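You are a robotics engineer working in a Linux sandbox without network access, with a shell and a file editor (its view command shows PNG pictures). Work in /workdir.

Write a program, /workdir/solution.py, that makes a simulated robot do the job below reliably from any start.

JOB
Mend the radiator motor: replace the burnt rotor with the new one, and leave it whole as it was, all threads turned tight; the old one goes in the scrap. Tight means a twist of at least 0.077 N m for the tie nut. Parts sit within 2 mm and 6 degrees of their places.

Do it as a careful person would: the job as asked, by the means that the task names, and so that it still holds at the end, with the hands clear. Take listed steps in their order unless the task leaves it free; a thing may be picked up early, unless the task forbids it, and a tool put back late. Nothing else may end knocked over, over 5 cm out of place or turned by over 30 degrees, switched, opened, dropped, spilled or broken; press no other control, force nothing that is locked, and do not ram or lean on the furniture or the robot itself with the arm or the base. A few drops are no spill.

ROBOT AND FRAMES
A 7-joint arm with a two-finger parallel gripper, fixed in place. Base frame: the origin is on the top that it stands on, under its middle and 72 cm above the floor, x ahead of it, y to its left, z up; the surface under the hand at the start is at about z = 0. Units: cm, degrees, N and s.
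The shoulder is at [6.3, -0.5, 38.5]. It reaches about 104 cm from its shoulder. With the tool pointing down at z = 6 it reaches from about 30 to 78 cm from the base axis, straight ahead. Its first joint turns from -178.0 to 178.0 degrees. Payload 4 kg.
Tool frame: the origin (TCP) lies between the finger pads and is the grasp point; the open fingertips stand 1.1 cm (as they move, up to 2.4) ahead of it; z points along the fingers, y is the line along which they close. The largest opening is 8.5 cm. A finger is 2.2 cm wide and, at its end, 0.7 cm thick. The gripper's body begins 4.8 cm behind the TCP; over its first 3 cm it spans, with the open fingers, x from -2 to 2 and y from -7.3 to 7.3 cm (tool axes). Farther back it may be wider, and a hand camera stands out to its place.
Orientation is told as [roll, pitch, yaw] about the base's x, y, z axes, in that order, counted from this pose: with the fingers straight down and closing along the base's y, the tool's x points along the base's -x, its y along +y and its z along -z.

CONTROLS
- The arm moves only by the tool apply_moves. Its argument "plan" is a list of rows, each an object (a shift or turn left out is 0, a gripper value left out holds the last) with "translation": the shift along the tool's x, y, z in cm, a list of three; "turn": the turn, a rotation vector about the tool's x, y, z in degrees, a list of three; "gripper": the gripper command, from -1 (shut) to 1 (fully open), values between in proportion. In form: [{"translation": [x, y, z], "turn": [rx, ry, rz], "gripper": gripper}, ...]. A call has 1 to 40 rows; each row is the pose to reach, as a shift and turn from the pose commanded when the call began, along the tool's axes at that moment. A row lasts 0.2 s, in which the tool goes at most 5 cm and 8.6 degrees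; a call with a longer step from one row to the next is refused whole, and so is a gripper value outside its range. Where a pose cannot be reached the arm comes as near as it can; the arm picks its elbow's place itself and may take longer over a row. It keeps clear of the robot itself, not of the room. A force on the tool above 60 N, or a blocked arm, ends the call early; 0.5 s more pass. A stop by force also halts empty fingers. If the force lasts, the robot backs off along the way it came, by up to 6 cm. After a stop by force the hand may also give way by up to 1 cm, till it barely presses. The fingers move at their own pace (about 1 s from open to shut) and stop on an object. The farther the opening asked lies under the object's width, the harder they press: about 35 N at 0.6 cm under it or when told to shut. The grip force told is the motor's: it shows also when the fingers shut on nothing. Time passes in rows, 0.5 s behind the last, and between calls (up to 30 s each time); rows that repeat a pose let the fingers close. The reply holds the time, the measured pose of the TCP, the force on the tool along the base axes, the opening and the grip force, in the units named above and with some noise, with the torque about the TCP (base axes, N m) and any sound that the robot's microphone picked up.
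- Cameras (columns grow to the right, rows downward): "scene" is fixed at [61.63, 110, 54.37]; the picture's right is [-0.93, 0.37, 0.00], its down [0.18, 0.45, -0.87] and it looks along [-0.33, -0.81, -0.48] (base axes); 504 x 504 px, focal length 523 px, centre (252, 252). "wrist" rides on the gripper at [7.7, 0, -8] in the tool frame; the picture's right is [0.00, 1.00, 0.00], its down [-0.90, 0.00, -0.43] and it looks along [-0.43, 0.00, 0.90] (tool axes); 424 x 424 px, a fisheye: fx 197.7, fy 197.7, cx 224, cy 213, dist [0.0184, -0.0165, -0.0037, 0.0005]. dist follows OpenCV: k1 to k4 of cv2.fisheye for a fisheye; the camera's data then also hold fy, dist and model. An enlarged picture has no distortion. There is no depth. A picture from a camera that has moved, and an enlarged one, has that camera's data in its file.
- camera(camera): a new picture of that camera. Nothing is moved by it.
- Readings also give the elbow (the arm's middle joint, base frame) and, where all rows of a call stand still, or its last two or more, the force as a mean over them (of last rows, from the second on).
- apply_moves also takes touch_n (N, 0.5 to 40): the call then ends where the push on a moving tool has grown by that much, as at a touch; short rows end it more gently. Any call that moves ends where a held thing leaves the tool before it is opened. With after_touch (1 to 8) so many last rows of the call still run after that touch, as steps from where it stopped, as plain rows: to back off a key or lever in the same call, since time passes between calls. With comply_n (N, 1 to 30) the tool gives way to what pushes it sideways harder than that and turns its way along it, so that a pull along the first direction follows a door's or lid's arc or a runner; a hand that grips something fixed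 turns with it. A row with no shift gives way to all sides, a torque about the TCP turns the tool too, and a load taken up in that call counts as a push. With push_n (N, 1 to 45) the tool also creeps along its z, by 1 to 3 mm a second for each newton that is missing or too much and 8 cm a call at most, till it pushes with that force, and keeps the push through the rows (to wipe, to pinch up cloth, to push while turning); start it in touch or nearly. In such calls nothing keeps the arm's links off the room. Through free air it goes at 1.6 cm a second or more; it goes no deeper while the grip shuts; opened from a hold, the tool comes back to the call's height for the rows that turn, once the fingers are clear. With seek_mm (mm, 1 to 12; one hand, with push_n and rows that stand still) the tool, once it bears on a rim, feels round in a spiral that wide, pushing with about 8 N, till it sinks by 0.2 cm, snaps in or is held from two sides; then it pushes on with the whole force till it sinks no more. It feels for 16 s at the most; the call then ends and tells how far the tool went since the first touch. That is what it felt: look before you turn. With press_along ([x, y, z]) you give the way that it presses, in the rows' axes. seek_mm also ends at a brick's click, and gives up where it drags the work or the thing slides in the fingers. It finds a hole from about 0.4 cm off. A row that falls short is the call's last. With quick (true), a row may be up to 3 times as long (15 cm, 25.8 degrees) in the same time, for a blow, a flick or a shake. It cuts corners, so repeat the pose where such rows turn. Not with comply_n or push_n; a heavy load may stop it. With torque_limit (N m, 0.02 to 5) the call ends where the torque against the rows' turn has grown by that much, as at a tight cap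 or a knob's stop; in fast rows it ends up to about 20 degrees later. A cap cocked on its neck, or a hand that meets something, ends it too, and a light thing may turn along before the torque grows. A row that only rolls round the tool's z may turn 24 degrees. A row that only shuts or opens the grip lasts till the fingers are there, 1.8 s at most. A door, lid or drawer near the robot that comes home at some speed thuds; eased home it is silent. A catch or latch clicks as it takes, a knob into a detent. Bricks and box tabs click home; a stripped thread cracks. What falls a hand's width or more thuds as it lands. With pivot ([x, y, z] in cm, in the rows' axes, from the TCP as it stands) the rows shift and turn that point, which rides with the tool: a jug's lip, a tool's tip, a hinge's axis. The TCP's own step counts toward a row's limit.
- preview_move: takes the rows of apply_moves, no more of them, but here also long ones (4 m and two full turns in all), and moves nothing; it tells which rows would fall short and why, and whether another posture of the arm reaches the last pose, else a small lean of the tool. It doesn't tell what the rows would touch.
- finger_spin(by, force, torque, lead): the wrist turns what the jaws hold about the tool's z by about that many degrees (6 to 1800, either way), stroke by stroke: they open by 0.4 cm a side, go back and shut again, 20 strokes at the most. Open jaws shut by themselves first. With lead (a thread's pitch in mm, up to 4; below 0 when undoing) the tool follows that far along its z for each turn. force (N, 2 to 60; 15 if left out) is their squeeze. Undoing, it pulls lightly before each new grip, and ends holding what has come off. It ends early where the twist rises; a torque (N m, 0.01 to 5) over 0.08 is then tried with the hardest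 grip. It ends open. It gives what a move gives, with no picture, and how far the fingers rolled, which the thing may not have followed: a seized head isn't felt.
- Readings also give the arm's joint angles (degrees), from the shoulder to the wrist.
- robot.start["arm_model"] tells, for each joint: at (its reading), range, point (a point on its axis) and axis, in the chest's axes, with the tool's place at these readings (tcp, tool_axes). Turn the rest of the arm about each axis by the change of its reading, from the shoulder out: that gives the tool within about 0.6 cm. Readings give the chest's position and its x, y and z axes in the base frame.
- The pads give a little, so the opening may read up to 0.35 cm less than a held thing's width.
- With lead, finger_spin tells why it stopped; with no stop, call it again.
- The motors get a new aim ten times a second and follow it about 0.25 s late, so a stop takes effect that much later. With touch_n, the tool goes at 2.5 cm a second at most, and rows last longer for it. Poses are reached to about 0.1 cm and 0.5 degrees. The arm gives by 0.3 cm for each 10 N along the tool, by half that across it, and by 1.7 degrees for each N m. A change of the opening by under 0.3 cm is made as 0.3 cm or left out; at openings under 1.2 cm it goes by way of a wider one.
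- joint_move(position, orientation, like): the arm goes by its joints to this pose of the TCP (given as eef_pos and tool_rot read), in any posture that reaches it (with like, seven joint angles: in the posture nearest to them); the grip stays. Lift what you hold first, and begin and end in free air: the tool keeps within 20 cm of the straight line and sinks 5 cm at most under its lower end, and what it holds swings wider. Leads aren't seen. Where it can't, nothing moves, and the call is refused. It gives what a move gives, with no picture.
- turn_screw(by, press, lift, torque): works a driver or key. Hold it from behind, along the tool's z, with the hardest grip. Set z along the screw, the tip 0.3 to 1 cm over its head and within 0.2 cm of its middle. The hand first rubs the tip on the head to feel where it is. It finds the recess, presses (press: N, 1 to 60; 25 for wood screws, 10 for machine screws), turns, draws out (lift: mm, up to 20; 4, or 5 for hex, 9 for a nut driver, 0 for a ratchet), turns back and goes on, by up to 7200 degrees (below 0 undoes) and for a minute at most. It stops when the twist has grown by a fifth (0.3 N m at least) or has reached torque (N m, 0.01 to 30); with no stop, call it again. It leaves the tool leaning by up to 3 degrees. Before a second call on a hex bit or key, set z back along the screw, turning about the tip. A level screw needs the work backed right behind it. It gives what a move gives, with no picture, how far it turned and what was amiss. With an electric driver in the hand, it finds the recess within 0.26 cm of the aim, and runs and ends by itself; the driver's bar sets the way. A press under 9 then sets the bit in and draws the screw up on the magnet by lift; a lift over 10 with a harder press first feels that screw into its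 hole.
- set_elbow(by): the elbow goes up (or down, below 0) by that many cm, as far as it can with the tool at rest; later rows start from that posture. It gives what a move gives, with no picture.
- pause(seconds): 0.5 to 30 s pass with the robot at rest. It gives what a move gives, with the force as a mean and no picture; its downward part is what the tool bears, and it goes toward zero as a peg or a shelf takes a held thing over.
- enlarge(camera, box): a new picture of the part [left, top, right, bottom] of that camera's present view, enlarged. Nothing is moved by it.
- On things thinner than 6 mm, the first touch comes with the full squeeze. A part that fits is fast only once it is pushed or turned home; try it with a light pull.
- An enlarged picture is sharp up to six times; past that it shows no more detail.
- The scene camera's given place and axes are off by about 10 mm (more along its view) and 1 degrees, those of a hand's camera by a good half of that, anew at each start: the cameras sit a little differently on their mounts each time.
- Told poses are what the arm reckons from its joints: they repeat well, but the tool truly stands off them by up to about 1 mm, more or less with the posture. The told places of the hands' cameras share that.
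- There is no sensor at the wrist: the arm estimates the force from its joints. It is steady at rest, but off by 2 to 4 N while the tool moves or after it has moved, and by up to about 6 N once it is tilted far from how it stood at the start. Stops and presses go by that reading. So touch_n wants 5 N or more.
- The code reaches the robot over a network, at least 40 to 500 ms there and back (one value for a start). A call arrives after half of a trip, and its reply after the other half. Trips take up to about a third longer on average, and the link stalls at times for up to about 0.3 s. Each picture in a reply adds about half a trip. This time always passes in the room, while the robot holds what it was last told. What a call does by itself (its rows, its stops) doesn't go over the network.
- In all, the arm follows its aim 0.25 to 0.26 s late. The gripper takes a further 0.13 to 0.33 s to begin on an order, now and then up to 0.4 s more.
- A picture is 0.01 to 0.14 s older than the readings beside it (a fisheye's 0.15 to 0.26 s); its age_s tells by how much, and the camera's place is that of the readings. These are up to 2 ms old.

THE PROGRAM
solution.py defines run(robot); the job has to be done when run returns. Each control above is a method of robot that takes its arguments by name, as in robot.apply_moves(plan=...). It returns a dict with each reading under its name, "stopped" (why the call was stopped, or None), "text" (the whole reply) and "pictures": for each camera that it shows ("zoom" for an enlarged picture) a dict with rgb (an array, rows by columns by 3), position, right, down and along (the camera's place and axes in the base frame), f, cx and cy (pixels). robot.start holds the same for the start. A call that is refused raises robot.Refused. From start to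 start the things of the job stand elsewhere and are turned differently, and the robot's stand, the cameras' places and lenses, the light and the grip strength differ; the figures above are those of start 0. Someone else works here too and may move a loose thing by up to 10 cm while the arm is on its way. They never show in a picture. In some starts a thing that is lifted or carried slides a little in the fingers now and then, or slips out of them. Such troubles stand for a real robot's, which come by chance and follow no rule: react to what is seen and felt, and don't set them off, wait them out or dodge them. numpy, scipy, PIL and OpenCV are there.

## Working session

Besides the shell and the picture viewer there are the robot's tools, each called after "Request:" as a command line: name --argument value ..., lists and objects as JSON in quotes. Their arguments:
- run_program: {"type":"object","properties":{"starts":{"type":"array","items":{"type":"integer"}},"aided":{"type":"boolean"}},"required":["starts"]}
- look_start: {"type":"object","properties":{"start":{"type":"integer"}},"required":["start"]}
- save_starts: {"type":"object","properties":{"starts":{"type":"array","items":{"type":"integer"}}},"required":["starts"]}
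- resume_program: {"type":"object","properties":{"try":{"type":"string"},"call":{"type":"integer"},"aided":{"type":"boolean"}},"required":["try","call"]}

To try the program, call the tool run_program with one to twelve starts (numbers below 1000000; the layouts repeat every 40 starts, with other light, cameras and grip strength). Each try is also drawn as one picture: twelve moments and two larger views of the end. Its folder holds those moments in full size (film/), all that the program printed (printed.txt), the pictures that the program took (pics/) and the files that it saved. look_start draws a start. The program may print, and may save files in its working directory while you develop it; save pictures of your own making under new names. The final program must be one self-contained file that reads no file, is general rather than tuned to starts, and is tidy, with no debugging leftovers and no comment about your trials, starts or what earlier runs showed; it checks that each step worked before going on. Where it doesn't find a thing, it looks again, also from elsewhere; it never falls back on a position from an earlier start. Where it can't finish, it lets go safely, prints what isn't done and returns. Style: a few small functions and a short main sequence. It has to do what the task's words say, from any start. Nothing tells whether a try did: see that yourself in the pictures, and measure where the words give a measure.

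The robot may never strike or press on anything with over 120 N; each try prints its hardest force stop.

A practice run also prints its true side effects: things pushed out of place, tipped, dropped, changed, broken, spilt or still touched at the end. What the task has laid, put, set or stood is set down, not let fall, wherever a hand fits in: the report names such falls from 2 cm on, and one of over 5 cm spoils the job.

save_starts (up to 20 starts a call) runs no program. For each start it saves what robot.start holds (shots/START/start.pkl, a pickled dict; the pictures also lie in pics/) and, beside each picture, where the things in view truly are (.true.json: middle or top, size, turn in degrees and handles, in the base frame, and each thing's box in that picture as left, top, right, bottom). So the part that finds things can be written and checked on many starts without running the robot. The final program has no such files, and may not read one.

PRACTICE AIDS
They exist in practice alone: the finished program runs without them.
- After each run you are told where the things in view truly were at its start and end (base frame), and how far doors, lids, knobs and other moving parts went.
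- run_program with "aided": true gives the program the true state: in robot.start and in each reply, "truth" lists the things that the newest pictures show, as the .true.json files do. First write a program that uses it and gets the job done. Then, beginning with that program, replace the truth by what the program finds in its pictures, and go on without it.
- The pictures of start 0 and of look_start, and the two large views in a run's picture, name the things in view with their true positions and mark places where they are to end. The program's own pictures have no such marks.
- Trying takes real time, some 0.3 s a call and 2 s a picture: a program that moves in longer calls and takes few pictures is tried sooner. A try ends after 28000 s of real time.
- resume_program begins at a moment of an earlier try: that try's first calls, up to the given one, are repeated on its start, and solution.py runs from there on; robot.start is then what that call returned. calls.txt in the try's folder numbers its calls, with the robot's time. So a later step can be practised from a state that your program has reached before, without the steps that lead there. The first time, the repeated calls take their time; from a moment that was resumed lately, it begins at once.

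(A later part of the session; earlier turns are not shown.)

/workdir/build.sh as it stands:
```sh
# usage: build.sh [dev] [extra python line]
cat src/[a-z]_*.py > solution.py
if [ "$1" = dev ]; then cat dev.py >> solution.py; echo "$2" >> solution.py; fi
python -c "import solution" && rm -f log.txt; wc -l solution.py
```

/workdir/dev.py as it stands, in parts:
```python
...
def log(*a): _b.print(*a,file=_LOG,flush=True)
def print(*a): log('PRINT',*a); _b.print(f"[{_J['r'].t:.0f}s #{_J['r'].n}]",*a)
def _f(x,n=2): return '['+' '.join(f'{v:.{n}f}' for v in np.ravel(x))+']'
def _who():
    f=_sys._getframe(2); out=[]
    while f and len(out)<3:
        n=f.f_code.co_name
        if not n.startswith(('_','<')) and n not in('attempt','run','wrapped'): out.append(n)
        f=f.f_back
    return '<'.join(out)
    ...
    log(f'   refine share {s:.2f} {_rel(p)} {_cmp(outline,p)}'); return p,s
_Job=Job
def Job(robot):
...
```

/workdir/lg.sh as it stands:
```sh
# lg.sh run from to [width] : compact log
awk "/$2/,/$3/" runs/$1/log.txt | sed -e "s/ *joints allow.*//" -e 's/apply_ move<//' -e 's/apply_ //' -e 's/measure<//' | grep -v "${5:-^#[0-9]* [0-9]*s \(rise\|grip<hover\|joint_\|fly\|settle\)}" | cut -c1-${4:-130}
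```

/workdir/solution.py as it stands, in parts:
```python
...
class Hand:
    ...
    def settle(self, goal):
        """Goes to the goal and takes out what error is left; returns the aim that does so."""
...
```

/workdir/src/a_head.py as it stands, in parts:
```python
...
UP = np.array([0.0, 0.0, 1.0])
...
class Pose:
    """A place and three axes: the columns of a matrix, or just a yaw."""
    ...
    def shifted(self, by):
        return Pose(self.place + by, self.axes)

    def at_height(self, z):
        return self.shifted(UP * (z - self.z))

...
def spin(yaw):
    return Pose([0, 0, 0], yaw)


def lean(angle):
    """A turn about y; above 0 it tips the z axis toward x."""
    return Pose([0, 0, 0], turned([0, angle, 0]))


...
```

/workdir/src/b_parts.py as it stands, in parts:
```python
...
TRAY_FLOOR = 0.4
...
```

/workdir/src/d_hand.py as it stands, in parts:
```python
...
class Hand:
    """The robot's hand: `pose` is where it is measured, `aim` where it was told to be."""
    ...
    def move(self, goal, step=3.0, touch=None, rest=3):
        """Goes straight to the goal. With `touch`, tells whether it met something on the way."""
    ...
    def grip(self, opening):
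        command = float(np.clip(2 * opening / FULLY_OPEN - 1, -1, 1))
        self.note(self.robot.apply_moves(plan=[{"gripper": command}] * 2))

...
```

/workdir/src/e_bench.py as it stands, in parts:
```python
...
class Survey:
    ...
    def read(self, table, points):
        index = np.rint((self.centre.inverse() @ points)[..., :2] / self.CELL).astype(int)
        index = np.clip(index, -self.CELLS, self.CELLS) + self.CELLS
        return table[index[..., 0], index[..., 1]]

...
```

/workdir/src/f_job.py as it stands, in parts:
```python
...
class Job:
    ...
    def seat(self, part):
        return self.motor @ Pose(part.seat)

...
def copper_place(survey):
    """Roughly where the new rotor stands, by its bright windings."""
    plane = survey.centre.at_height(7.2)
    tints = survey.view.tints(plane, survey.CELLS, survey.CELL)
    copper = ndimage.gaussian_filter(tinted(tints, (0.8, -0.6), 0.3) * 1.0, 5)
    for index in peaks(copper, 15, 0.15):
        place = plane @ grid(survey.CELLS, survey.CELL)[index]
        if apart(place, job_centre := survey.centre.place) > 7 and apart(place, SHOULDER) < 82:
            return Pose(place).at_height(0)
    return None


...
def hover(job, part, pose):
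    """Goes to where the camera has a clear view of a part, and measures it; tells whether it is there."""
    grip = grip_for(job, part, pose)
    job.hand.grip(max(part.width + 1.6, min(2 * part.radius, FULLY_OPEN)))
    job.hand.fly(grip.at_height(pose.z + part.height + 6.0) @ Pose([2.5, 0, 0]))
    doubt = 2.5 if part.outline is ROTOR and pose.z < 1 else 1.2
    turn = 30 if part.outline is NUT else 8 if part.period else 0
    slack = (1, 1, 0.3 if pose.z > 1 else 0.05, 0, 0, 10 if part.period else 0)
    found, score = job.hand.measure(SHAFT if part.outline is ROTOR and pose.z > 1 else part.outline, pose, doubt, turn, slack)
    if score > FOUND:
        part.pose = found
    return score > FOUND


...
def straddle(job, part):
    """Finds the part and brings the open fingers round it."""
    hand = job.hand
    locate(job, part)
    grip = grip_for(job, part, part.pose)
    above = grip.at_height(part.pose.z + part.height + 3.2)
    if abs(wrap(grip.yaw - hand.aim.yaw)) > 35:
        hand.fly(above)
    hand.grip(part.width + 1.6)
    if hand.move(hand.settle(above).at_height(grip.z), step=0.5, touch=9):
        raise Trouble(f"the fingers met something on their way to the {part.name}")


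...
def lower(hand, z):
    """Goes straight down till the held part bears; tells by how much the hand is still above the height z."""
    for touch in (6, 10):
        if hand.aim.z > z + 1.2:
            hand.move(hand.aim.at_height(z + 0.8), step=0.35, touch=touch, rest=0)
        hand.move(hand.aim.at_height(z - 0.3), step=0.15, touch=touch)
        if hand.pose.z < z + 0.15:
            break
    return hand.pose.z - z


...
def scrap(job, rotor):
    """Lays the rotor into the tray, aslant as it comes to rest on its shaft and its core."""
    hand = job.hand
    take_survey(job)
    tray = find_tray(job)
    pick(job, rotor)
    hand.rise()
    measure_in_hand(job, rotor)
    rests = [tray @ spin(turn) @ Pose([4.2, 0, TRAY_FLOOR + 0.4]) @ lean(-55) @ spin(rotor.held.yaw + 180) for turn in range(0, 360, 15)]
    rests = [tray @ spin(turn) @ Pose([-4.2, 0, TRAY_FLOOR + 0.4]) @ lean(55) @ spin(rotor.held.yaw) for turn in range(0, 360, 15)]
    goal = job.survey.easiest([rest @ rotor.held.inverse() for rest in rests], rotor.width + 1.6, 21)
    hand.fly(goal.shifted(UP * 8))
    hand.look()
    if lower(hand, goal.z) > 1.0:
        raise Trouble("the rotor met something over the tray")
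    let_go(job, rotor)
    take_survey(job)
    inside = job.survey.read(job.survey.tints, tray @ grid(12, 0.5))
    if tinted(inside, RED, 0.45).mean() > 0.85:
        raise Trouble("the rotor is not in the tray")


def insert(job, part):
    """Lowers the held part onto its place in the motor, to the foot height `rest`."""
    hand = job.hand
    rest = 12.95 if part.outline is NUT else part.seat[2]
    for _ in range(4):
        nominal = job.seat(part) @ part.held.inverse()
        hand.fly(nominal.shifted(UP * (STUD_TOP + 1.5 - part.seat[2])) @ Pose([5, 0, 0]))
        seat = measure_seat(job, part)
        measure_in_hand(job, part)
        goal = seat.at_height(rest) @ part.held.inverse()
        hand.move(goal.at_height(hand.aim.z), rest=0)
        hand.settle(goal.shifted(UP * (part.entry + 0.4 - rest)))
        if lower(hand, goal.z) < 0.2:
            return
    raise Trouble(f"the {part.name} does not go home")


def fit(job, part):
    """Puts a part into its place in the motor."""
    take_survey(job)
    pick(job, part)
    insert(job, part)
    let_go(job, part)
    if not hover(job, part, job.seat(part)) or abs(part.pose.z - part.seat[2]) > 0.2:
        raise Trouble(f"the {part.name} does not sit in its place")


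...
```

View /workdir/v/a.png

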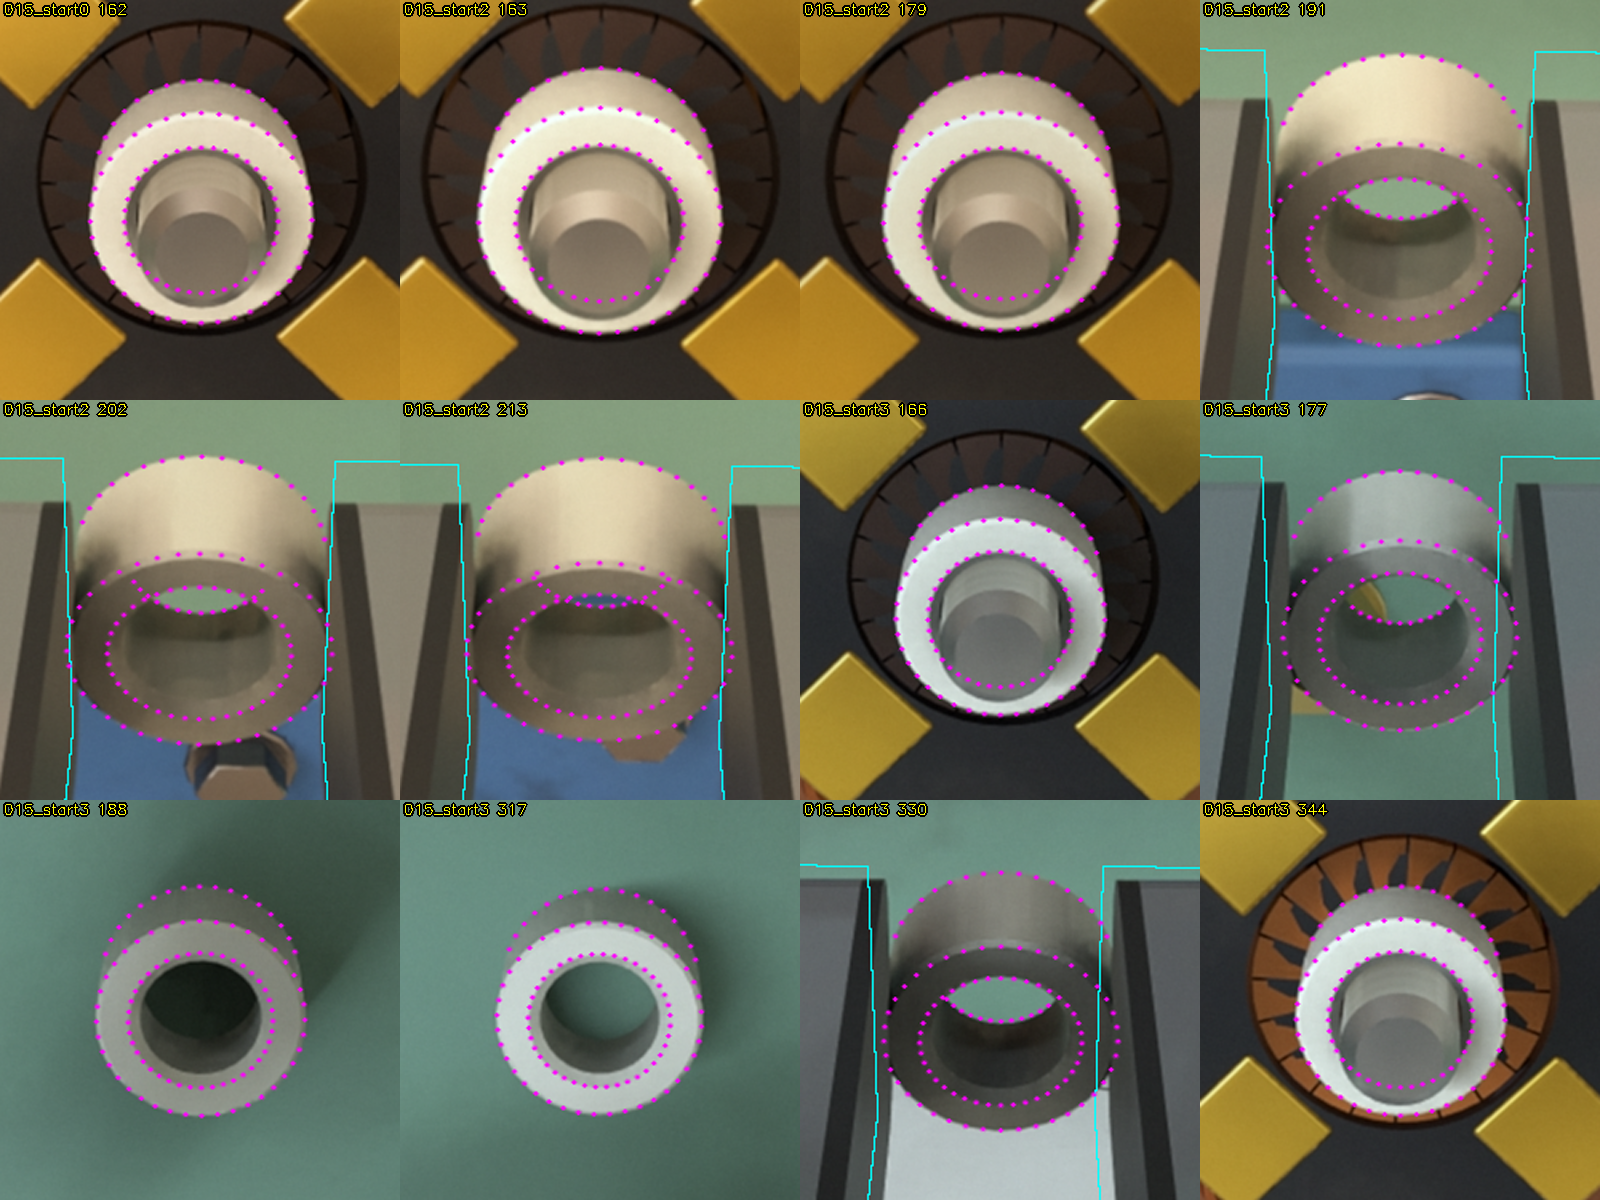

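```bash
cd /workdir; cat > ed.py <<'E'
def sub(f,a,b):
    s=open(f).read(); assert a in s,(f,a); open(f,'w').write(s.replace(a,b))
def cut(f,a,b,new=''):
    s=open(f).read(); i=s.index(a); j=s.index(b,i); open(f,'w').write(s[:i]+new+s[j:])
E
python - <<'E'
from ed import *
f='src/f_job.py'
sub(f,'''    if hand.move(hand.settle(above).at_height(grip.z), step=0.5, touch=9):''','''    hand.move(above, step=1.5)
    if hand.move(grip, step=0.5, touch=9):''')
sub(f,"hand.settle(goal.shifted(UP * (part.entry + 0.4 - rest)))","hand.move(goal.shifted(UP * (part.entry + 0.5 - rest)), step=1.0)")
sub(f,"for touch in (6, 10):","for touch in (6, 8, 11):")
sub(f,"0.3 if pose.z > 1 else 0.05","0.3 if pose.z > 1 else 0")
sub(f,"abs(part.pose.z - part.seat[2]) > 0.2","abs(part.pose.z - part.seat[2]) > 0.3")
sub(f,'''    rests = [tray @ spin(turn) @ Pose([4.2, 0, TRAY_FLOOR + 0.4]) @ lean(-55) @ spin(rotor.held.yaw + 180) for turn in range(0, 360, 15)]
''','')
sub(f,"job_centre := ","")
f='dev.py'
sub(f,"_Job=Job","""_mih=measure_in_hand
def measure_in_hand(job,part,*a,**k):
    h=part.held; r=_mih(job,part,*a,**k); g=part.held
    if g: log(f'   HELD {part.name} {_f(g.place)} moved {_f(g.place-h.place)} turned {_f(Rotation.from_matrix(g.axes@h.axes.T).as_rotvec(degrees=True),1)}')
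    return r
_move=Hand.move
def _m(s,goal,*a,**k):
    r=_move(s,goal,*a,**k)
    if _J['job'].motor is not None and k.get('rest',3) and sum(x in _who() for x in('insert','lower')): log('      off',_f((s.pose.place-s.aim.place)@_J['job'].motor.axes))
    return r
Hand.move=_m
_Job=Job""")
E
sh build.sh dev
```

```text
1020 solution.py
```

Request:
run_program --starts '[0,2,4,7,9,11,12,15,21,26,31,37]' --aided true

```text
start 0: the program ran to its end; ended at 1413 s after 590 calls; force stops 0; side effects: fm nut0 is still touched; picture: runs/016_start0/film.png
truly, at the start (base frame, cm): new rotor middle [29.2, 14.9, 5.5], turned 69.0 degrees; brush plate middle [28.0, 39.0, 10.1], turned 90.0 degrees; end cover middle [28.0, 39.0, 11.7], turned 90.0 degrees; tie nut middle [28.0, 33.3, 12.8], turned 90.0 degrees; tie nut middle [28.0, 44.7, 12.8], turned 90.0 degrees; scrap top [32.0, 63.0, 0.4], turned 90.0 degrees; old pulley middle [29.2, 14.9, 1.7], turned 69.0 degrees
truly, at the end (base frame, cm): brush plate middle [28.0, 38.9, 10.1], turned 89.0 degrees; end cover middle [28.0, 39.0, 11.7], turned 90.0 degrees; tie nut middle [28.2, 33.4, 18.0], turned -30.0 degrees; tie nut middle [28.0, 44.7, 12.8], turned 167.0 degrees; burnt rotor middle [32.5, 62.9, 4.0], turned -136.0 degrees; scrap top [32.0, 63.0, 0.4], turned 90.0 degrees; leaflet middle [6.7, 37.3, 13.3], turned 99.0 degrees; old pulley middle [29.2, 14.9, 1.7], turned 69.0 degrees; scrap tray middle [32.0, 63.0, 2.0], turned 90.0 degrees; old pulley middle [11.0, 66.0, 1.7], turned 90.0 degrees
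[572s #129] park: the end cover has left the fingers
[1264s #460] screw_on: the second tie nut does not go home
[1313s #503] screw_on: the second tie nut does not go home
[1362s #546] screw_on: the second tie nut does not go home
[1412s #589] screw_on: the second tie nut does not go home
[1412s #589] Not done: screw_on

start 2: the program ran to its end; ended at 765 s after 232 calls; force stops 0; side effects: fm burnt is still touched; picture: runs/016_start2/film.png
truly, at the start (base frame, cm): new rotor middle [70.9, -34.4, 5.5], turned 138.0 degrees; brush plate middle [52.3, -19.8, 10.1], turned 135.0 degrees; end cover middle [52.3, -19.8, 11.7], turned 135.0 degrees; tie nut middle [56.4, -23.8, 12.8], turned 135.0 degrees; tie nut middle [48.3, -15.8, 12.8], turned 135.0 degrees; scrap top [38.2, 0.0, 0.4], turned 135.0 degrees; leaflet middle [36.6, -49.3, 13.3], turned 123.0 degrees; old pulley middle [70.9, -34.4, 1.7], turned 138.0 degrees; scrap tray middle [38.2, 0.0, 2.0], turned 135.0 degrees; old pulley middle [21.2, -12.7, 1.7], turned 135.0 degrees
truly, at the end (base frame, cm): new rotor middle [70.9, -34.4, 5.5], turned 138.0 degrees; brush plate middle [33.4, -18.9, 0.8], turned 45.0 degrees; white spacer middle [66.6, -16.4, 0.5], turned 135.0 degrees; end cover middle [52.9, -38.5, 2.1], turned 135.0 degrees; tie nut middle [56.3, -6.3, 0.5], turned -165.0 degrees; tie nut middle [61.4, -11.3, 0.5], turned 15.0 degrees; burnt rotor middle [52.3, -19.8, 33.3], turned 135.0 degrees; scrap top [38.2, 0.0, 0.4], turned 135.0 degrees; old pulley middle [70.9, -34.4, 1.7], turned 138.0 degrees; leaflet middle [36.6, -49.3, 13.3], turned 123.0 degrees; scrap tray middle [38.2, 0.0, 2.0], turned 135.0 degrees
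[754s #213] scrap: it found no way there; nothing moved
[757s #218] scrap: it found no way there; nothing moved
[760s #223] scrap: it found no way there; nothing moved
[764s #228] scrap: it found no way there; nothing moved
[764s #228] Not done: scrap

start 4: the program ran to its end; ended at 1670 s after 510 calls; force stops 0; side effects: none; picture: runs/016_start4/film.png
truly, at the start (base frame, cm): new rotor middle [38.0, 32.5, 5.5], turned -54.0 degrees; brush plate middle [29.7, 39.6, 10.1], turned 45.0 degrees; end cover middle [29.7, 39.6, 11.7], turned 45.0 degrees; tie nut middle [25.7, 35.6, 12.8], turned 45.0 degrees; tie nut middle [33.7, 43.6, 12.8], turned 45.0 degrees; scrap top [49.5, 53.7, 0.4], turned 45.0 degrees; leaflet middle [5.6, 52.6, 13.3], turned 42.0 degrees; old pulley middle [15.6, 24.0, 1.7], turned 45.0 degrees
truly, at the end (base frame, cm): brush plate middle [29.8, 39.7, 10.1], turned 45.0 degrees; end cover middle [29.8, 39.7, 11.6], turned 45.0 degrees; tie nut middle [25.7, 35.6, 12.8], turned -108.0 degrees; tie nut middle [33.7, 43.6, 12.8], turned 17.0 degrees; burnt rotor middle [49.7, 54.0, 4.0], turned 43.0 degrees; scrap top [49.5, 53.7, 0.4], turned 45.0 degrees; scrap tray middle [49.5, 53.7, 2.0], turned 45.0 degrees; leaflet middle [5.6, 52.6, 13.3], turned 42.0 degrees; old pulley middle [15.6, 24.0, 1.7], turned 45.0 degrees; old pulley middle [36.8, 70.7, 1.7], turned 45.0 degrees
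[683s #170] park: the spacer is not where it was set down
[1669s #509] The motor is mended.

start 7: the program ran to its end; ended at 1499 s after 465 calls; force stops 0; side effects: none; picture: runs/016_start7/film.png
truly, at the start (base frame, cm): new rotor middle [31.5, 19.0, 5.5], turned 50.0 degrees; brush plate middle [43.8, 32.5, 10.1], turned 45.0 degrees; end cover middle [43.8, 32.5, 11.7], turned 45.0 degrees; tie nut middle [39.8, 28.5, 12.8], turned 45.0 degrees; tie nut middle [47.9, 36.6, 12.8], turned 45.0 degrees; scrap top [63.6, 46.7, 0.4], turned 45.0 degrees
truly, at the end (base frame, cm): brush plate middle [43.8, 32.6, 10.1], turned 44.0 degrees; end cover middle [43.9, 32.5, 11.6], turned 45.0 degrees; tie nut middle [39.8, 28.5, 12.8], turned -108.0 degrees; tie nut middle [47.9, 36.6, 12.8], turned -112.0 degrees; burnt rotor middle [62.9, 47.0, 4.0], turned 137.0 degrees; scrap top [63.6, 46.7, 0.4], turned 45.0 degrees; old pulley middle [31.5, 19.0, 1.7], turned 50.0 degrees; leaflet middle [20.0, 48.2, 13.3], turned 34.0 degrees; scrap tray middle [63.6, 46.7, 2.0], turned 45.0 degrees; old pulley middle [50.9, 63.6, 1.7], turned 45.0 degrees
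[1498s #464] The motor is mended.

start 9: the program ran to its end; ended at 1522 s after 477 calls; force stops 0; side effects: none; picture: runs/016_start9/film.png
truly, at the start (base frame, cm): new rotor middle [32.1, 19.2, 5.5], turned 64.0 degrees; brush plate middle [43.8, 32.5, 10.1], turned 45.0 degrees; end cover middle [43.8, 32.5, 11.7], turned 45.0 degrees; tie nut middle [39.8, 28.5, 12.8], turned 45.0 degrees; tie nut middle [47.9, 36.6, 12.8], turned 45.0 degrees; scrap top [63.6, 46.7, 0.4], turned 45.0 degrees; leaflet middle [18.6, 42.9, 13.3], turned 30.0 degrees; old pulley middle [32.1, 19.2, 1.7], turned 64.0 degrees
truly, at the end (base frame, cm): brush plate middle [43.8, 32.5, 10.1], turned 45.0 degrees; end cover middle [43.8, 32.5, 11.6], turned 45.0 degrees; tie nut middle [39.8, 28.5, 12.8], turned -168.0 degrees; tie nut middle [47.9, 36.6, 12.8], turned -110.0 degrees; burnt rotor middle [63.2, 46.5, 4.0], turned 137.0 degrees; scrap top [63.6, 46.7, 0.4], turned 45.0 degrees; old pulley middle [32.1, 19.2, 1.7], turned 64.0 degrees; leaflet middle [18.6, 42.9, 13.3], turned 30.0 degrees; scrap tray middle [63.6, 46.7, 2.0], turned 45.0 degrees; old pulley middle [50.9, 63.6, 1.7], turned 45.0 degrees
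[1521s #476] The motor is mended.

start 11: the program ran to its end; ended at 748 s after 232 calls; force stops 0; side effects: fm burnt is still touched; picture: runs/016_start11/film.png
truly, at the start (base frame, cm): new rotor middle [70.9, -26.4, 5.5], turned 149.0 degrees; brush plate middle [52.3, -19.8, 10.1], turned 135.0 degrees; end cover middle [52.3, -19.8, 11.7], turned 135.0 degrees; tie nut middle [56.4, -23.8, 12.8], turned 135.0 degrees; tie nut middle [48.3, -15.8, 12.8], turned 135.0 degrees; scrap top [38.2, 0.0, 0.4], turned 135.0 degrees; leaflet middle [36.7, -47.5, 13.3], turned 148.0 degrees; old pulley middle [70.9, -26.4, 1.7], turned 149.0 degrees; scrap tray middle [38.2, 0.0, 2.0], turned 135.0 degrees; old pulley middle [21.2, -12.7, 1.7], turned 135.0 degrees
truly, at the end (base frame, cm): new rotor middle [70.9, -26.4, 5.5], turned 149.0 degrees; brush plate middle [33.4, -19.0, 0.8], turned 135.0 degrees; white spacer middle [46.2, -33.4, 0.5], turned 45.0 degrees; end cover middle [56.3, -38.5, 2.1], turned 140.0 degrees; tie nut middle [56.3, -6.2, 0.5], turned 15.0 degrees; tie nut middle [61.4, -11.3, 0.5], turned 15.0 degrees; burnt rotor middle [52.2, -19.7, 32.8], turned 135.0 degrees; scrap top [38.2, 0.0, 0.4], turned 135.0 degrees; old pulley middle [70.9, -26.4, 1.7], turned 149.0 degrees; leaflet middle [36.7, -47.5, 13.3], turned 148.0 degrees; scrap tray middle [38.2, 0.0, 2.0], turned 135.0 degrees
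[736s #213] scrap: it found no way there; nothing moved
[740s #218] scrap: it found no way there; nothing moved
[743s #223] scrap: it found no way there; nothing moved
[746s #228] scrap: it found no way there; nothing moved
[746s #228] Not done: scrap

start 12: the program ran to its end; ended at 779 s after 213 calls; force stops 3, the hardest at 101 N; side effects: none; picture: runs/016_start12/film.png
truly, at the start (base frame, cm): new rotor middle [74.1, 21.2, 5.5], turned -155.0 degrees; brush plate middle [51.0, 23.0, 10.1], turned 180.0 degrees; end cover middle [51.0, 23.0, 11.7], turned 180.0 degrees; tie nut middle [56.7, 23.0, 12.8], turned 180.0 degrees; tie nut middle [45.3, 23.0, 12.8], turned 180.0 degrees; scrap top [27.0, 27.0, 0.4], turned 180.0 degrees; scrap tray middle [27.0, 27.0, 2.0], turned 180.0 degrees
truly, at the end (base frame, cm): new rotor middle [74.1, 21.2, 5.5], turned -155.0 degrees; brush plate middle [51.1, 23.0, 10.1], turned -180.0 degrees; white spacer middle [35.8, 37.8, 0.5], turned -171.0 degrees; end cover middle [65.8, 11.4, 2.1], turned 180.0 degrees; tie nut middle [41.9, 35.4, 0.5], turned 105.0 degrees; tie nut middle [47.8, 35.4, 0.5], turned 60.0 degrees; burnt rotor middle [51.0, 23.0, 7.1], turned 180.0 degrees; scrap top [27.0, 27.0, 0.4], turned 180.0 degrees; old pulley middle [74.1, 21.2, 1.7], turned -155.0 degrees; leaflet middle [58.5, -4.0, 13.3], turned 170.0 degrees; scrap tray middle [27.0, 27.0, 2.0], turned 180.0 degrees; old pulley middle [24.0, 6.0, 1.7], turned 180.0 degrees
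[664s #161] park: the spacer has left the fingers
[696s #178] park: the arm did not reach its goal (stopped in row 6: the force on the tool passed its limit at 68 N (the readings are from after the stop); the commanded pose is now the measured one)
[737s #195] park: the arm did not reach its goal (stopped in row 6: the force on the tool passed its limit at 69 N (the readings are from after the stop); the commanded pose is now the measured one)
[778s #212] park: the arm did not reach its goal (stopped in row 6: the force on the tool passed its limit at 101 N (the readings are from after the stop); the commanded pose is now the measured one)
[778s #212] Not done: park

start 15: the program ran to its end; ended at 1473 s after 464 calls; force stops 0; side effects: none; picture: runs/016_start15/film.png
truly, at the start (base frame, cm): new rotor middle [33.3, 25.4, 5.5], turned 121.0 degrees; brush plate middle [33.0, 44.0, 10.1], turned 90.0 degrees; end cover middle [33.0, 44.0, 11.7], turned 90.0 degrees; tie nut middle [33.0, 38.3, 12.8], turned 90.0 degrees; tie nut middle [33.0, 49.7, 12.8], turned 90.0 degrees; scrap top [37.0, 68.0, 0.4], turned 90.0 degrees; leaflet middle [6.9, 39.7, 13.3], turned 110.0 degrees
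truly, at the end (base frame, cm): brush plate middle [33.0, 44.0, 10.1], turned 90.0 degrees; end cover middle [33.0, 44.0, 11.6], turned 90.0 degrees; tie nut middle [33.0, 38.3, 12.8], turned 176.0 degrees; tie nut middle [33.0, 49.7, 12.8], turned 174.0 degrees; burnt rotor middle [37.8, 67.4, 4.0], turned -152.0 degrees; scrap top [37.0, 68.0, 0.4], turned 90.0 degrees; old pulley middle [33.3, 25.4, 1.7], turned 121.0 degrees; leaflet middle [6.9, 39.7, 13.3], turned 110.0 degrees; scrap tray middle [37.0, 68.0, 2.0], turned 90.0 degrees; old pulley middle [16.0, 71.0, 1.7], turned 90.0 degrees
[1472s #463] The motor is mended.

start 21: the program ran to its end; ended at 1459 s after 465 calls; force stops 0; side effects: none; picture: runs/016_start21/film.png
truly, at the start (base frame, cm): new rotor middle [21.0, 23.1, 5.5], turned 107.0 degrees; brush plate middle [28.0, 44.0, 10.1], turned 90.0 degrees; end cover middle [28.0, 44.0, 11.7], turned 90.0 degrees; tie nut middle [28.0, 38.3, 12.8], turned 90.0 degrees; tie nut middle [28.0, 49.7, 12.8], turned 90.0 degrees; scrap top [32.0, 68.0, 0.4], turned 90.0 degrees; old pulley middle [21.0, 23.1, 1.7], turned 107.0 degrees; leaflet middle [-0.4, 43.7, 13.3], turned 83.0 degrees
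truly, at the end (base frame, cm): brush plate middle [28.0, 44.1, 10.1], turned 90.0 degrees; end cover middle [28.0, 44.1, 11.6], turned 90.0 degrees; tie nut middle [28.0, 38.3, 12.8], turned 112.0 degrees; tie nut middle [28.0, 49.7, 12.8], turned 168.0 degrees; burnt rotor middle [31.6, 67.9, 4.0], turned -149.0 degrees; scrap top [32.0, 68.0, 0.4], turned 90.0 degrees; old pulley middle [21.0, 23.1, 1.7], turned 107.0 degrees; leaflet middle [-0.4, 43.7, 13.3], turned 83.0 degrees; scrap tray middle [32.0, 68.0, 2.0], turned 90.0 degrees; old pulley middle [11.0, 71.0, 1.7], turned 90.0 degrees
[1458s #464] The motor is mended.

start 26: the program ran to its end; ended at 1641 s after 702 calls; force stops 0; side effects: fm nut0 is still touched; picture: runs/016_start26/film.png
truly, at the start (base frame, cm): new rotor middle [33.7, 24.5, 5.5], turned 64.0 degrees; brush plate middle [28.0, 44.0, 10.1], turned 90.0 degrees; end cover middle [28.0, 44.0, 11.7], turned 90.0 degrees; tie nut middle [28.0, 38.3, 12.8], turned 90.0 degrees; tie nut middle [28.0, 49.7, 12.8], turned 90.0 degrees; scrap top [32.0, 68.0, 0.4], turned 90.0 degrees; leaflet middle [-7.5, 45.7, 13.3], turned 86.0 degrees
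truly, at the end (base frame, cm): brush plate middle [28.0, 44.0, 10.1], turned 90.0 degrees; end cover middle [28.0, 44.1, 11.7], turned 90.0 degrees; tie nut middle [28.3, 38.4, 18.0], turned -90.0 degrees; tie nut middle [28.0, 49.7, 12.8], turned 169.0 degrees; burnt rotor middle [32.4, 68.3, 4.0], turned -137.0 degrees; scrap top [32.0, 68.0, 0.4], turned 90.0 degrees; old pulley middle [33.7, 24.5, 1.7], turned 64.0 degrees; scrap tray middle [32.0, 68.0, 2.0], turned 90.0 degrees; leaflet middle [-7.5, 45.7, 13.3], turned 86.0 degrees; old pulley middle [11.0, 71.0, 1.7], turned 90.0 degrees
[1045s #394] screw_on: the first tie nut does not go home
[1100s #437] screw_on: the first tie nut does not go home
[1156s #480] screw_on: the first tie nut does not go home
[1475s #572] screw_on: the second tie nut does not go home
[1530s #615] screw_on: the second tie nut does not go home
[1585s #658] screw_on: the second tie nut does not go home
[1640s #701] screw_on: the second tie nut does not go home
[1640s #701] Not done: screw_on

start 31: the program ran to its end; ended at 375 s after 104 calls; force stops 0; side effects: none; picture: runs/016_start31/film.png
truly, at the start (base frame, cm): new rotor middle [35.0, 7.5, 5.5], turned 14.0 degrees; brush plate middle [58.0, 18.4, 10.1], turned 45.0 degrees; end cover middle [58.0, 18.4, 11.7], turned 45.0 degrees; tie nut middle [54.0, 14.4, 12.8], turned 45.0 degrees; tie nut middle [62.0, 22.4, 12.8], turned 45.0 degrees; scrap top [77.8, 32.5, 0.4], turned 45.0 degrees; old pulley middle [35.0, 7.5, 1.7], turned 14.0 degrees; leaflet middle [32.3, 33.2, 13.3], turned 45.0 degrees
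truly, at the end (base frame, cm): new rotor middle [35.0, 7.5, 5.5], turned 14.0 degrees; brush plate middle [58.0, 18.4, 10.1], turned 45.0 degrees; end cover middle [58.0, 18.4, 11.7], turned 45.0 degrees; tie nut middle [54.0, 14.4, 12.8], turned 46.0 degrees; tie nut middle [64.4, 12.6, 0.5], turned -140.0 degrees; scrap top [77.8, 32.5, 0.4], turned 45.0 degrees; scrap tray middle [77.8, 32.5, 2.0], turned 45.0 degrees; old pulley middle [35.0, 7.5, 1.7], turned 14.0 degrees; leaflet middle [32.3, 33.2, 13.3], turned 45.0 degrees; old pulley middle [65.1, 49.5, 1.7], turned 45.0 degrees
[299s #59] park: the first tie nut has left the fingers
[331s #79] park: the fingers met something on their way to the first tie nut
[352s #91] park: the fingers met something on their way to the first tie nut
[372s #103] park: the fingers met something on their way to the first tie nut
[372s #103] Not done: park

start 37: the program ran to its end; ended at 700 s after 172 calls; force stops 0; side effects: none; picture: runs/016_start37/film.png
truly, at the start (base frame, cm): new rotor middle [36.0, 5.9, 5.5], turned 40.0 degrees; brush plate middle [58.0, 18.4, 10.1], turned 45.0 degrees; end cover middle [58.0, 18.4, 11.7], turned 45.0 degrees; tie nut middle [54.0, 14.4, 12.8], turned 45.0 degrees; tie nut middle [62.0, 22.4, 12.8], turned 45.0 degrees; scrap top [77.8, 32.5, 0.4], turned 45.0 degrees; leaflet middle [35.9, 37.9, 13.3], turned 47.0 degrees; old pulley middle [36.0, 5.9, 1.7], turned 40.0 degrees
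truly, at the end (base frame, cm): new rotor middle [36.0, 5.9, 5.5], turned 40.0 degrees; brush plate middle [57.5, 18.0, 12.4], turned 45.0 degrees; white spacer middle [57.2, 17.6, 13.7], turned 37.0 degrees; end cover middle [56.3, 1.0, 2.1], turned 46.0 degrees; tie nut middle [39.3, 17.9, 0.5], turned 165.0 degrees; tie nut middle [66.4, 9.3, 0.5], turned 165.0 degrees; burnt rotor middle [58.2, 18.6, 9.7], turned 46.0 degrees; scrap top [77.8, 32.5, 0.4], turned 45.0 degrees; old pulley middle [36.0, 5.9, 1.7], turned 40.0 degrees; scrap tray middle [77.8, 32.5, 2.0], turned 45.0 degrees; leaflet middle [35.9, 37.9, 13.3], turned 47.0 degrees; old pulley middle [65.1, 49.5, 1.7], turned 45.0 degrees
[624s #132] park: the end cover has left the fingers
[650s #145] park: the fingers did not close on the end cover
[674s #158] park: the fingers did not close on the end cover
[698s #171] park: the fingers did not close on the end cover
[698s #171] Not done: park
n
    try: _run(_J['r'])
         ~~~~^^^^^^^^^
  File "solution.py", line 934, in run
    job.hand.rise()
    ~~~~~~~~~~~~~^^
  File "solution.py", line 416, in rise
    self.move(self.aim.at_height(lowest), rest=0)
    ~~~~~~~~~^^^^^^^^^^^^^^^^^^^^^^^^^^^^^^^^^^^^
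  File "solution.py", line 997, in _m
    r=_move(s,goal,*a,**k)
  File "solution.py", line 409, in move
    raise Trouble(f"the arm did not reach its goal ({stopped or 'it fell short'})")
<run_path>.Trouble: the arm did not reach its goal (stopped in row 2: the held thing left the tool; the commanded pose is now the measured one)
```

```bash
cd /workdir; for s in 0 12 31 37; do echo "--- $s"; grep -B7 -A0 -m1 "PRINT.*left the fingers" runs/016_start$s/log.txt | sed -e 's/apply_ move<//' | cut -c1-150 | grep -v "match\|grip<str"; done; echo; for s in 0 2 4 7 9 11 12 15 21 26 31 37; do echo "-- $s: $(grep HELD runs/016_start$s/log.txt | python3 -c "
import sys,re
for l in sys.stdin:
    n=[float(x) for x in re.findall(r'-?\d+\.\d+',l)]
    if max(map(abs,n[3:6]))>0.17 or max(map(abs,n[6:9]))>2.5: print(l.split()[2][:5],n[3:6],n[6:9],end='; ')
" | cut -c1-420)"; done
```

```text
--- 0
   refine share 0.96 m[0.00 0.02 9.58] y-0.1 t0.0 end cover err[-0.03 -0.06 -0.02] dyaw0.1 ttilt0
#126 566s straddle<pick m[-0.03 0.00 17.00] y89.9 t0.2 F[0 -0 -1] w4.6 q[-0 -60] 
#127 568s straddle<pick m[0.02 -0.02 14.88] y89.9 t0.2 F[0 -0 -0] w4.6 q[-0 -60] 
#128 570s apply_ grip<pick<park m[0.02 -0.02 14.89] y89.9 t0.2 F[0 -0 -0] w3.0 q[-0 -60] 
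#129 572s pick<park m[0.05 -0.01 19.43] y89.9 t0.2 F[-1 -0 -3] w0.0 q[-0 -60] stopped in row 10: the held thing left the tool; the commanded pose is n
PRINT park: the end cover has left the fingers
--- 12
#157 657s rise<fly m[-0.01 0.02 20.13] y89.9 t0.1 F[1 -1 1] w1.79 q[-1 62] 
#158 659s joint_ fly<park m[15.23 -14.82 20.16] y90.0 t0.1 F[0 -1 0] w1.79 q[-2 37] 
#159 661s fly<park m[15.18 -14.84 7.71] y89.9 t0.1 F[1 -2 1] w1.79 q[-0 38] 
   refine share 0.76 m[15.21 -14.79 4.98] y-0.1 t0.5 white spacer err[0.00 0.16 -0.12] dyaw-0.2 ttilt0
   HELD spacer [0.06 -0.04 -2.73] moved [0.04 -0.01 -0.06] turned [-0.2 0.5 -0.0]
#161 664s park m[15.16 -14.91 5.21] y89.9 t0.5 F[-1 -0 2] w0.0 q[-0 37] stopped in row 3: the held thing left the tool; the commanded pose is now the 
PRINT park: the spacer has left the fingers
--- 31
#54 258s straddle<unscrew m[5.67 -0.02 17.02] y108.5 t0.1 F[-1 -1 -2] w2.81 q[1 -47] 
#55 260s straddle<unscrew m[5.70 -0.06 15.54] y108.5 t0.1 F[-1 -1 -0] w2.81 q[1 -47] 
#56 288s finger spin_nut<unscrew<pick m[5.64 -0.18 16.20] y-11.5 t0.2 F[-1 -2 -1] w1.19 q[-49 164] it has come off its thread and is still held finger
#57 289s pick<park m[5.62 -0.16 17.01] y-11.6 t0.2 F[-1 -2 -2] w1.19 q[-49 165] 
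#58 290s rise<fly m[5.59 -0.12 20.18] y-11.5 t0.2 F[-0 -1 -1] w1.19 q[-50 166] 
#59 299s joint_ fly<park m[0.17 -8.96 18.80] y143.0 t0.0 F[-1 -3 -1] w0.0 q[-10 -9] the held thing left the tool; the commanded pose is now the measur
PRINT park: the first tie nut has left the fingers
--- 37
#126 612s straddle<pick m[-0.09 -0.06 16.92] y90.0 t0.2 F[-1 -0 1] w4.65 q[2 -64] 
#127 614s straddle<pick m[0.03 -0.04 14.85] y90.0 t0.2 F[-0 1 1] w4.65 q[0 -64] 
#128 616s apply_ grip<pick<park m[0.04 -0.04 14.88] y90.0 t0.2 F[0 2 1] w3.0 q[0 -64] 
#129 619s pick<park m[-0.06 -0.10 19.67] y90.0 t0.2 F[-2 -1 -3] w3.0 q[0 -64] 
#130 620s rise<fly m[-0.00 -0.03 22.76] y90.1 t0.2 F[-1 1 -2] w3.0 q[0 -64] 
#131 623s joint_ fly<park m[-15.97 -11.18 22.83] y90.0 t0.2 F[-0 -0 -2] w3.0 q[1 -44] 
#132 624s fly<park m[-15.96 -11.23 10.26] y90.0 t0.1 F[-0 2 2] w0.0 q[1 -43] stopped in row 6: the held thing left the tool; the commanded pose is now
PRINT park: the end cover has left the fingers

-- 0: tie [-0.18, 0.09, 0.06] [-0.3, 0.4, -0.0]; 
-- 2: 
-- 4: [-0.1 [-0.15, -0.13, -0.16] [-0.1, 2.6, -0.0]; plate [-0.19, -0.01, -0.04] [0.1, 0.3, 0.1]; cover [-0.43, -0.22, -0.18] [-2.4, 3.3, -2.0]; cover [-0.07, 0.13, -0.01] [2.7, 1.5, -0.1]; cover [-0.01, 0.07, -0.23] [0.1, 0.7, -0.4]; tie [-0.2, -0.02, 0.01] [-0.4, -0.1, -0.4]; 
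-- 7: tie [0.07, -0.02, 0.05] [0.2, -5.9, -0.0]; tie [0.01, -0.0, 0.11] [0.5, -5.7, 0.2]; 
-- 9: 
-- 11: cover [-0.01, -0.01, -0.28] [-0.1, 0.5, 4.6]; [0.22 [0.19, -0.05, -0.07] [0.4, 2.0, 0.0]; rotor [0.04, -0.06, -0.57] [-0.1, 0.1, 0.0]; 
-- 12: 
-- 15: tie [0.01, 0.02, 0.03] [0.5, -3.3, 0.2]; tie [0.02, -0.01, 0.09] [0.3, -3.7, 0.1]; 
-- 21: 
-- 26: plate [-0.19, -0.0, 0.0] [0.2, 0.2, 0.1]; 
-- 31: 
-- 37: 
```

```bash
cd /workdir; sh lg.sh 016_start0 "===== screw_on second" "PRINT" 135 | grep -v "match\|grip<str" | sed -n '5,40p'; grep -m1 REFUSED runs/016_start2/log.txt runs/016_start11/log.txt | cut -c1-420;  grep -B14 -m1 "PRINT" runs/016_start4/log.txt | sed -e 's/apply_ move<//' | cut -c1-135 | grep -v "rise\|fly"
```

```text
#419 1216s grip<pick<screw_on m[6.83 -12.37 2.66] y90.3 t0.2 F[1 0 -1] w1.22 q[0 -52] 
#420 1218s pick<screw_on m[6.85 -12.38 6.67] y90.3 t0.2 F[-0 0 -3] w1.22 q[0 -52] 
      off [-0.01 -0.02 0.02]
   refine share 0.41 m[-5.63 -0.24 0.00] y-0.0 t0.0 stud
   refine share 0.83 m[-5.81 4.97 14.84] y0.3 t0.4 tie nut err[-0.05 -0.12 0.04] dyaw0.4 ttilt0
   HELD second tie nut [-0.05 0.09 -2.66] moved [-0.01 0.09 0.00] turned [-0.1 0.4 0.0]
#426 1224s insert<screw_on m[-5.54 -0.31 17.38] y90.0 t0.8 F[-1 0 -1] w1.22 q[-1 -56] 
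#427 1226s insert<screw_on m[-5.53 -0.16 16.51] y90.0 t0.6 F[0 -0 -1] w1.22 q[-0 -56] 
      off [0.00 0.05 0.05]
#428 1228s lower<insert m[-5.53 -0.18 15.98] y90.0 t0.7 F[-1 0 -1] w1.22 q[-0 -56] stopped in row 7: TOUCH
      off [0.00 0.03 0.00]
#429 1229s lower<insert m[-5.51 -0.19 15.98] y90.0 t0.7 F[-1 0 -1] w1.22 q[-0 -56] stopped in row 4: TOUCH
      off [0.02 0.02 0.00]
#430 1231s lower<insert m[-5.49 -0.20 15.98] y90.0 t0.7 F[-1 1 -1] w1.22 q[-0 -56] stopped in row 5: TOUCH
      off [0.04 0.01 0.00]
      off [0.02 0.04 0.04]
   refine share 0.41 m[-5.59 -0.25 0.00] y-0.0 t0.0 stud
   refine share 0.78 m[-5.65 5.05 14.82] y0.2 t0.4 tie nut err[0.00 -0.05 -0.08] dyaw0.4 ttilt1
   HELD second tie nut [-0.04 0.06 -2.73] moved [0.01 -0.03 -0.08] turned [0.1 -0.4 0.2]
#436 1235s insert<screw_on m[-5.61 -0.23 17.50] y89.6 t0.2 F[-2 0 -2] w1.22 q[-0 -56] 
#437 1237s insert<screw_on m[-5.50 -0.18 16.53] y89.7 t0.3 F[-1 0 -1] w1.22 q[-0 -57] 
      off [0.03 0.04 -0.00]
#438 1238s lower<insert m[-5.51 -0.17 15.96] y89.7 t0.3 F[-0 0 0] w1.22 q[-0 -57] stopped in row 6: TOUCH
      off [0.02 0.05 0.00]
#439 1240s lower<insert m[-5.50 -0.17 15.96] y89.7 t0.3 F[-0 -0 0] w1.22 q[-0 -57] stopped in row 4: TOUCH
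      off [0.03 0.05 0.00]
#440 1241s lower<insert m[-5.49 -0.18 15.96] y89.7 t0.3 F[-0 -0 0] w1.22 q[-0 -57] stopped in row 5: TOUCH
      off [0.04 0.04 0.00]
      off [0.03 0.03 0.01]
   refine share 0.51 m[-5.67 -0.24 0.00] y-0.0 t0.0 stud
   refine share 0.78 m[-5.65 5.07 14.86] y-0.1 t0.3 tie nut err[0.01 -0.02 -0.04] dyaw-0.0 ttilt0
   HELD second tie nut [0.01 0.05 -2.70] moved [0.05 -0.00 0.03] turned [0.1 -0.2 -0.1]
#446 1246s insert<screw_on m[-5.61 -0.29 17.47] y89.6 t0.4 F[-1 1 -1] w1.22 q[-0 -57] 
#447 1247s insert<screw_on m[-5.63 -0.28 16.51] y89.7 t0.3 F[0 0 -0] w1.22 q[-0 -57] 
      off [-0.02 -0.03 0.01]
#448 1249s lower<insert m[-5.60 -0.29 15.96] y89.7 t0.3 F[0 0 0] w1.22 q[-0 -57] stopped in row 7: TOUCH
runs/016_start2/log.txt:REFUSED joint_move it found no way there; nothing moved {'position': [35.99289406299461, 3.489830196373826, 27.7], 'like': [55.50729163942996, 28.951487553415845, 0.0, 131.74651389324927, 54.50366233706309, 64.4634951602427, -160.6265346802155], 'orientation': [0.11549268082615545, 54.546748404793476, 120.048268538791]}
runs/016_start11/log.txt:REFUSED joint_move it found no way there; nothing moved {'position': [35.93815391919481, 4.121858109329269, 27.7], 'like': [56.45831434697066, 29.556425228408386, 0.0, 130.87285320228384, 53.7710432609165, 65.22412318483987, -160.69783952235775], 'orientation': [0.034207794407045695, 54.92773932404833, 119.99576995831228]}
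   refine share 0.75 m[-12.27 -8.88 4.87] y-90.0 t0.4 white spacer err[0.10 -0.08 -0.13] dyaw0.0 ttilt0
   HELD spacer [0.14 -0.08 -2.78] moved [0.15 -0.08 -0.10] turned [-0.1 0.5 0.0]
#161 662s park m[-12.52 -8.74 5.29] y0.0 t0.2 F[0 -1 0] w1.8 q[-0 -19] 
#162 664s lower<park m[-12.56 -8.73 3.56] y0.0 t0.1 F[0 -1 0] w1.8 q[-0 -19] 
#163 666s lower<park m[-12.62 -8.74 2.68] y0.0 t0.4 F[-0 1 3] w1.8 q[-0 -19] 
      off [-0.06 -0.02 0.20]
#164 668s apply_ grip<let_go<park m[-12.56 -8.70 2.46] y0.0 t0.4 F[-0 1 0] w3.4 q[-0 -19] 
#165 669s let_go<park m[-12.56 -8.68 4.29] y0.0 t0.4 F[0 -2 -0] w3.4 q[-0 -19] 
#166 670s apply_ grip<hover<park m[-12.57 -8.69 4.24] y0.0 t0.4 F[0 -2 -0] w3.4 q[-0 -19] 
   match #170 measure<hover<park white spacer score 0.02 m[-13.28 -9.45 0.00] y-90.0 t0.0
   refine share 0.00 m[-13.28 -9.45 0.00] y-90.0 t0.0 white spacer err[-6.56 1.05 0.00] dyaw-0.0 ttilt0
PRINT park: the spacer is not where it was set down
```

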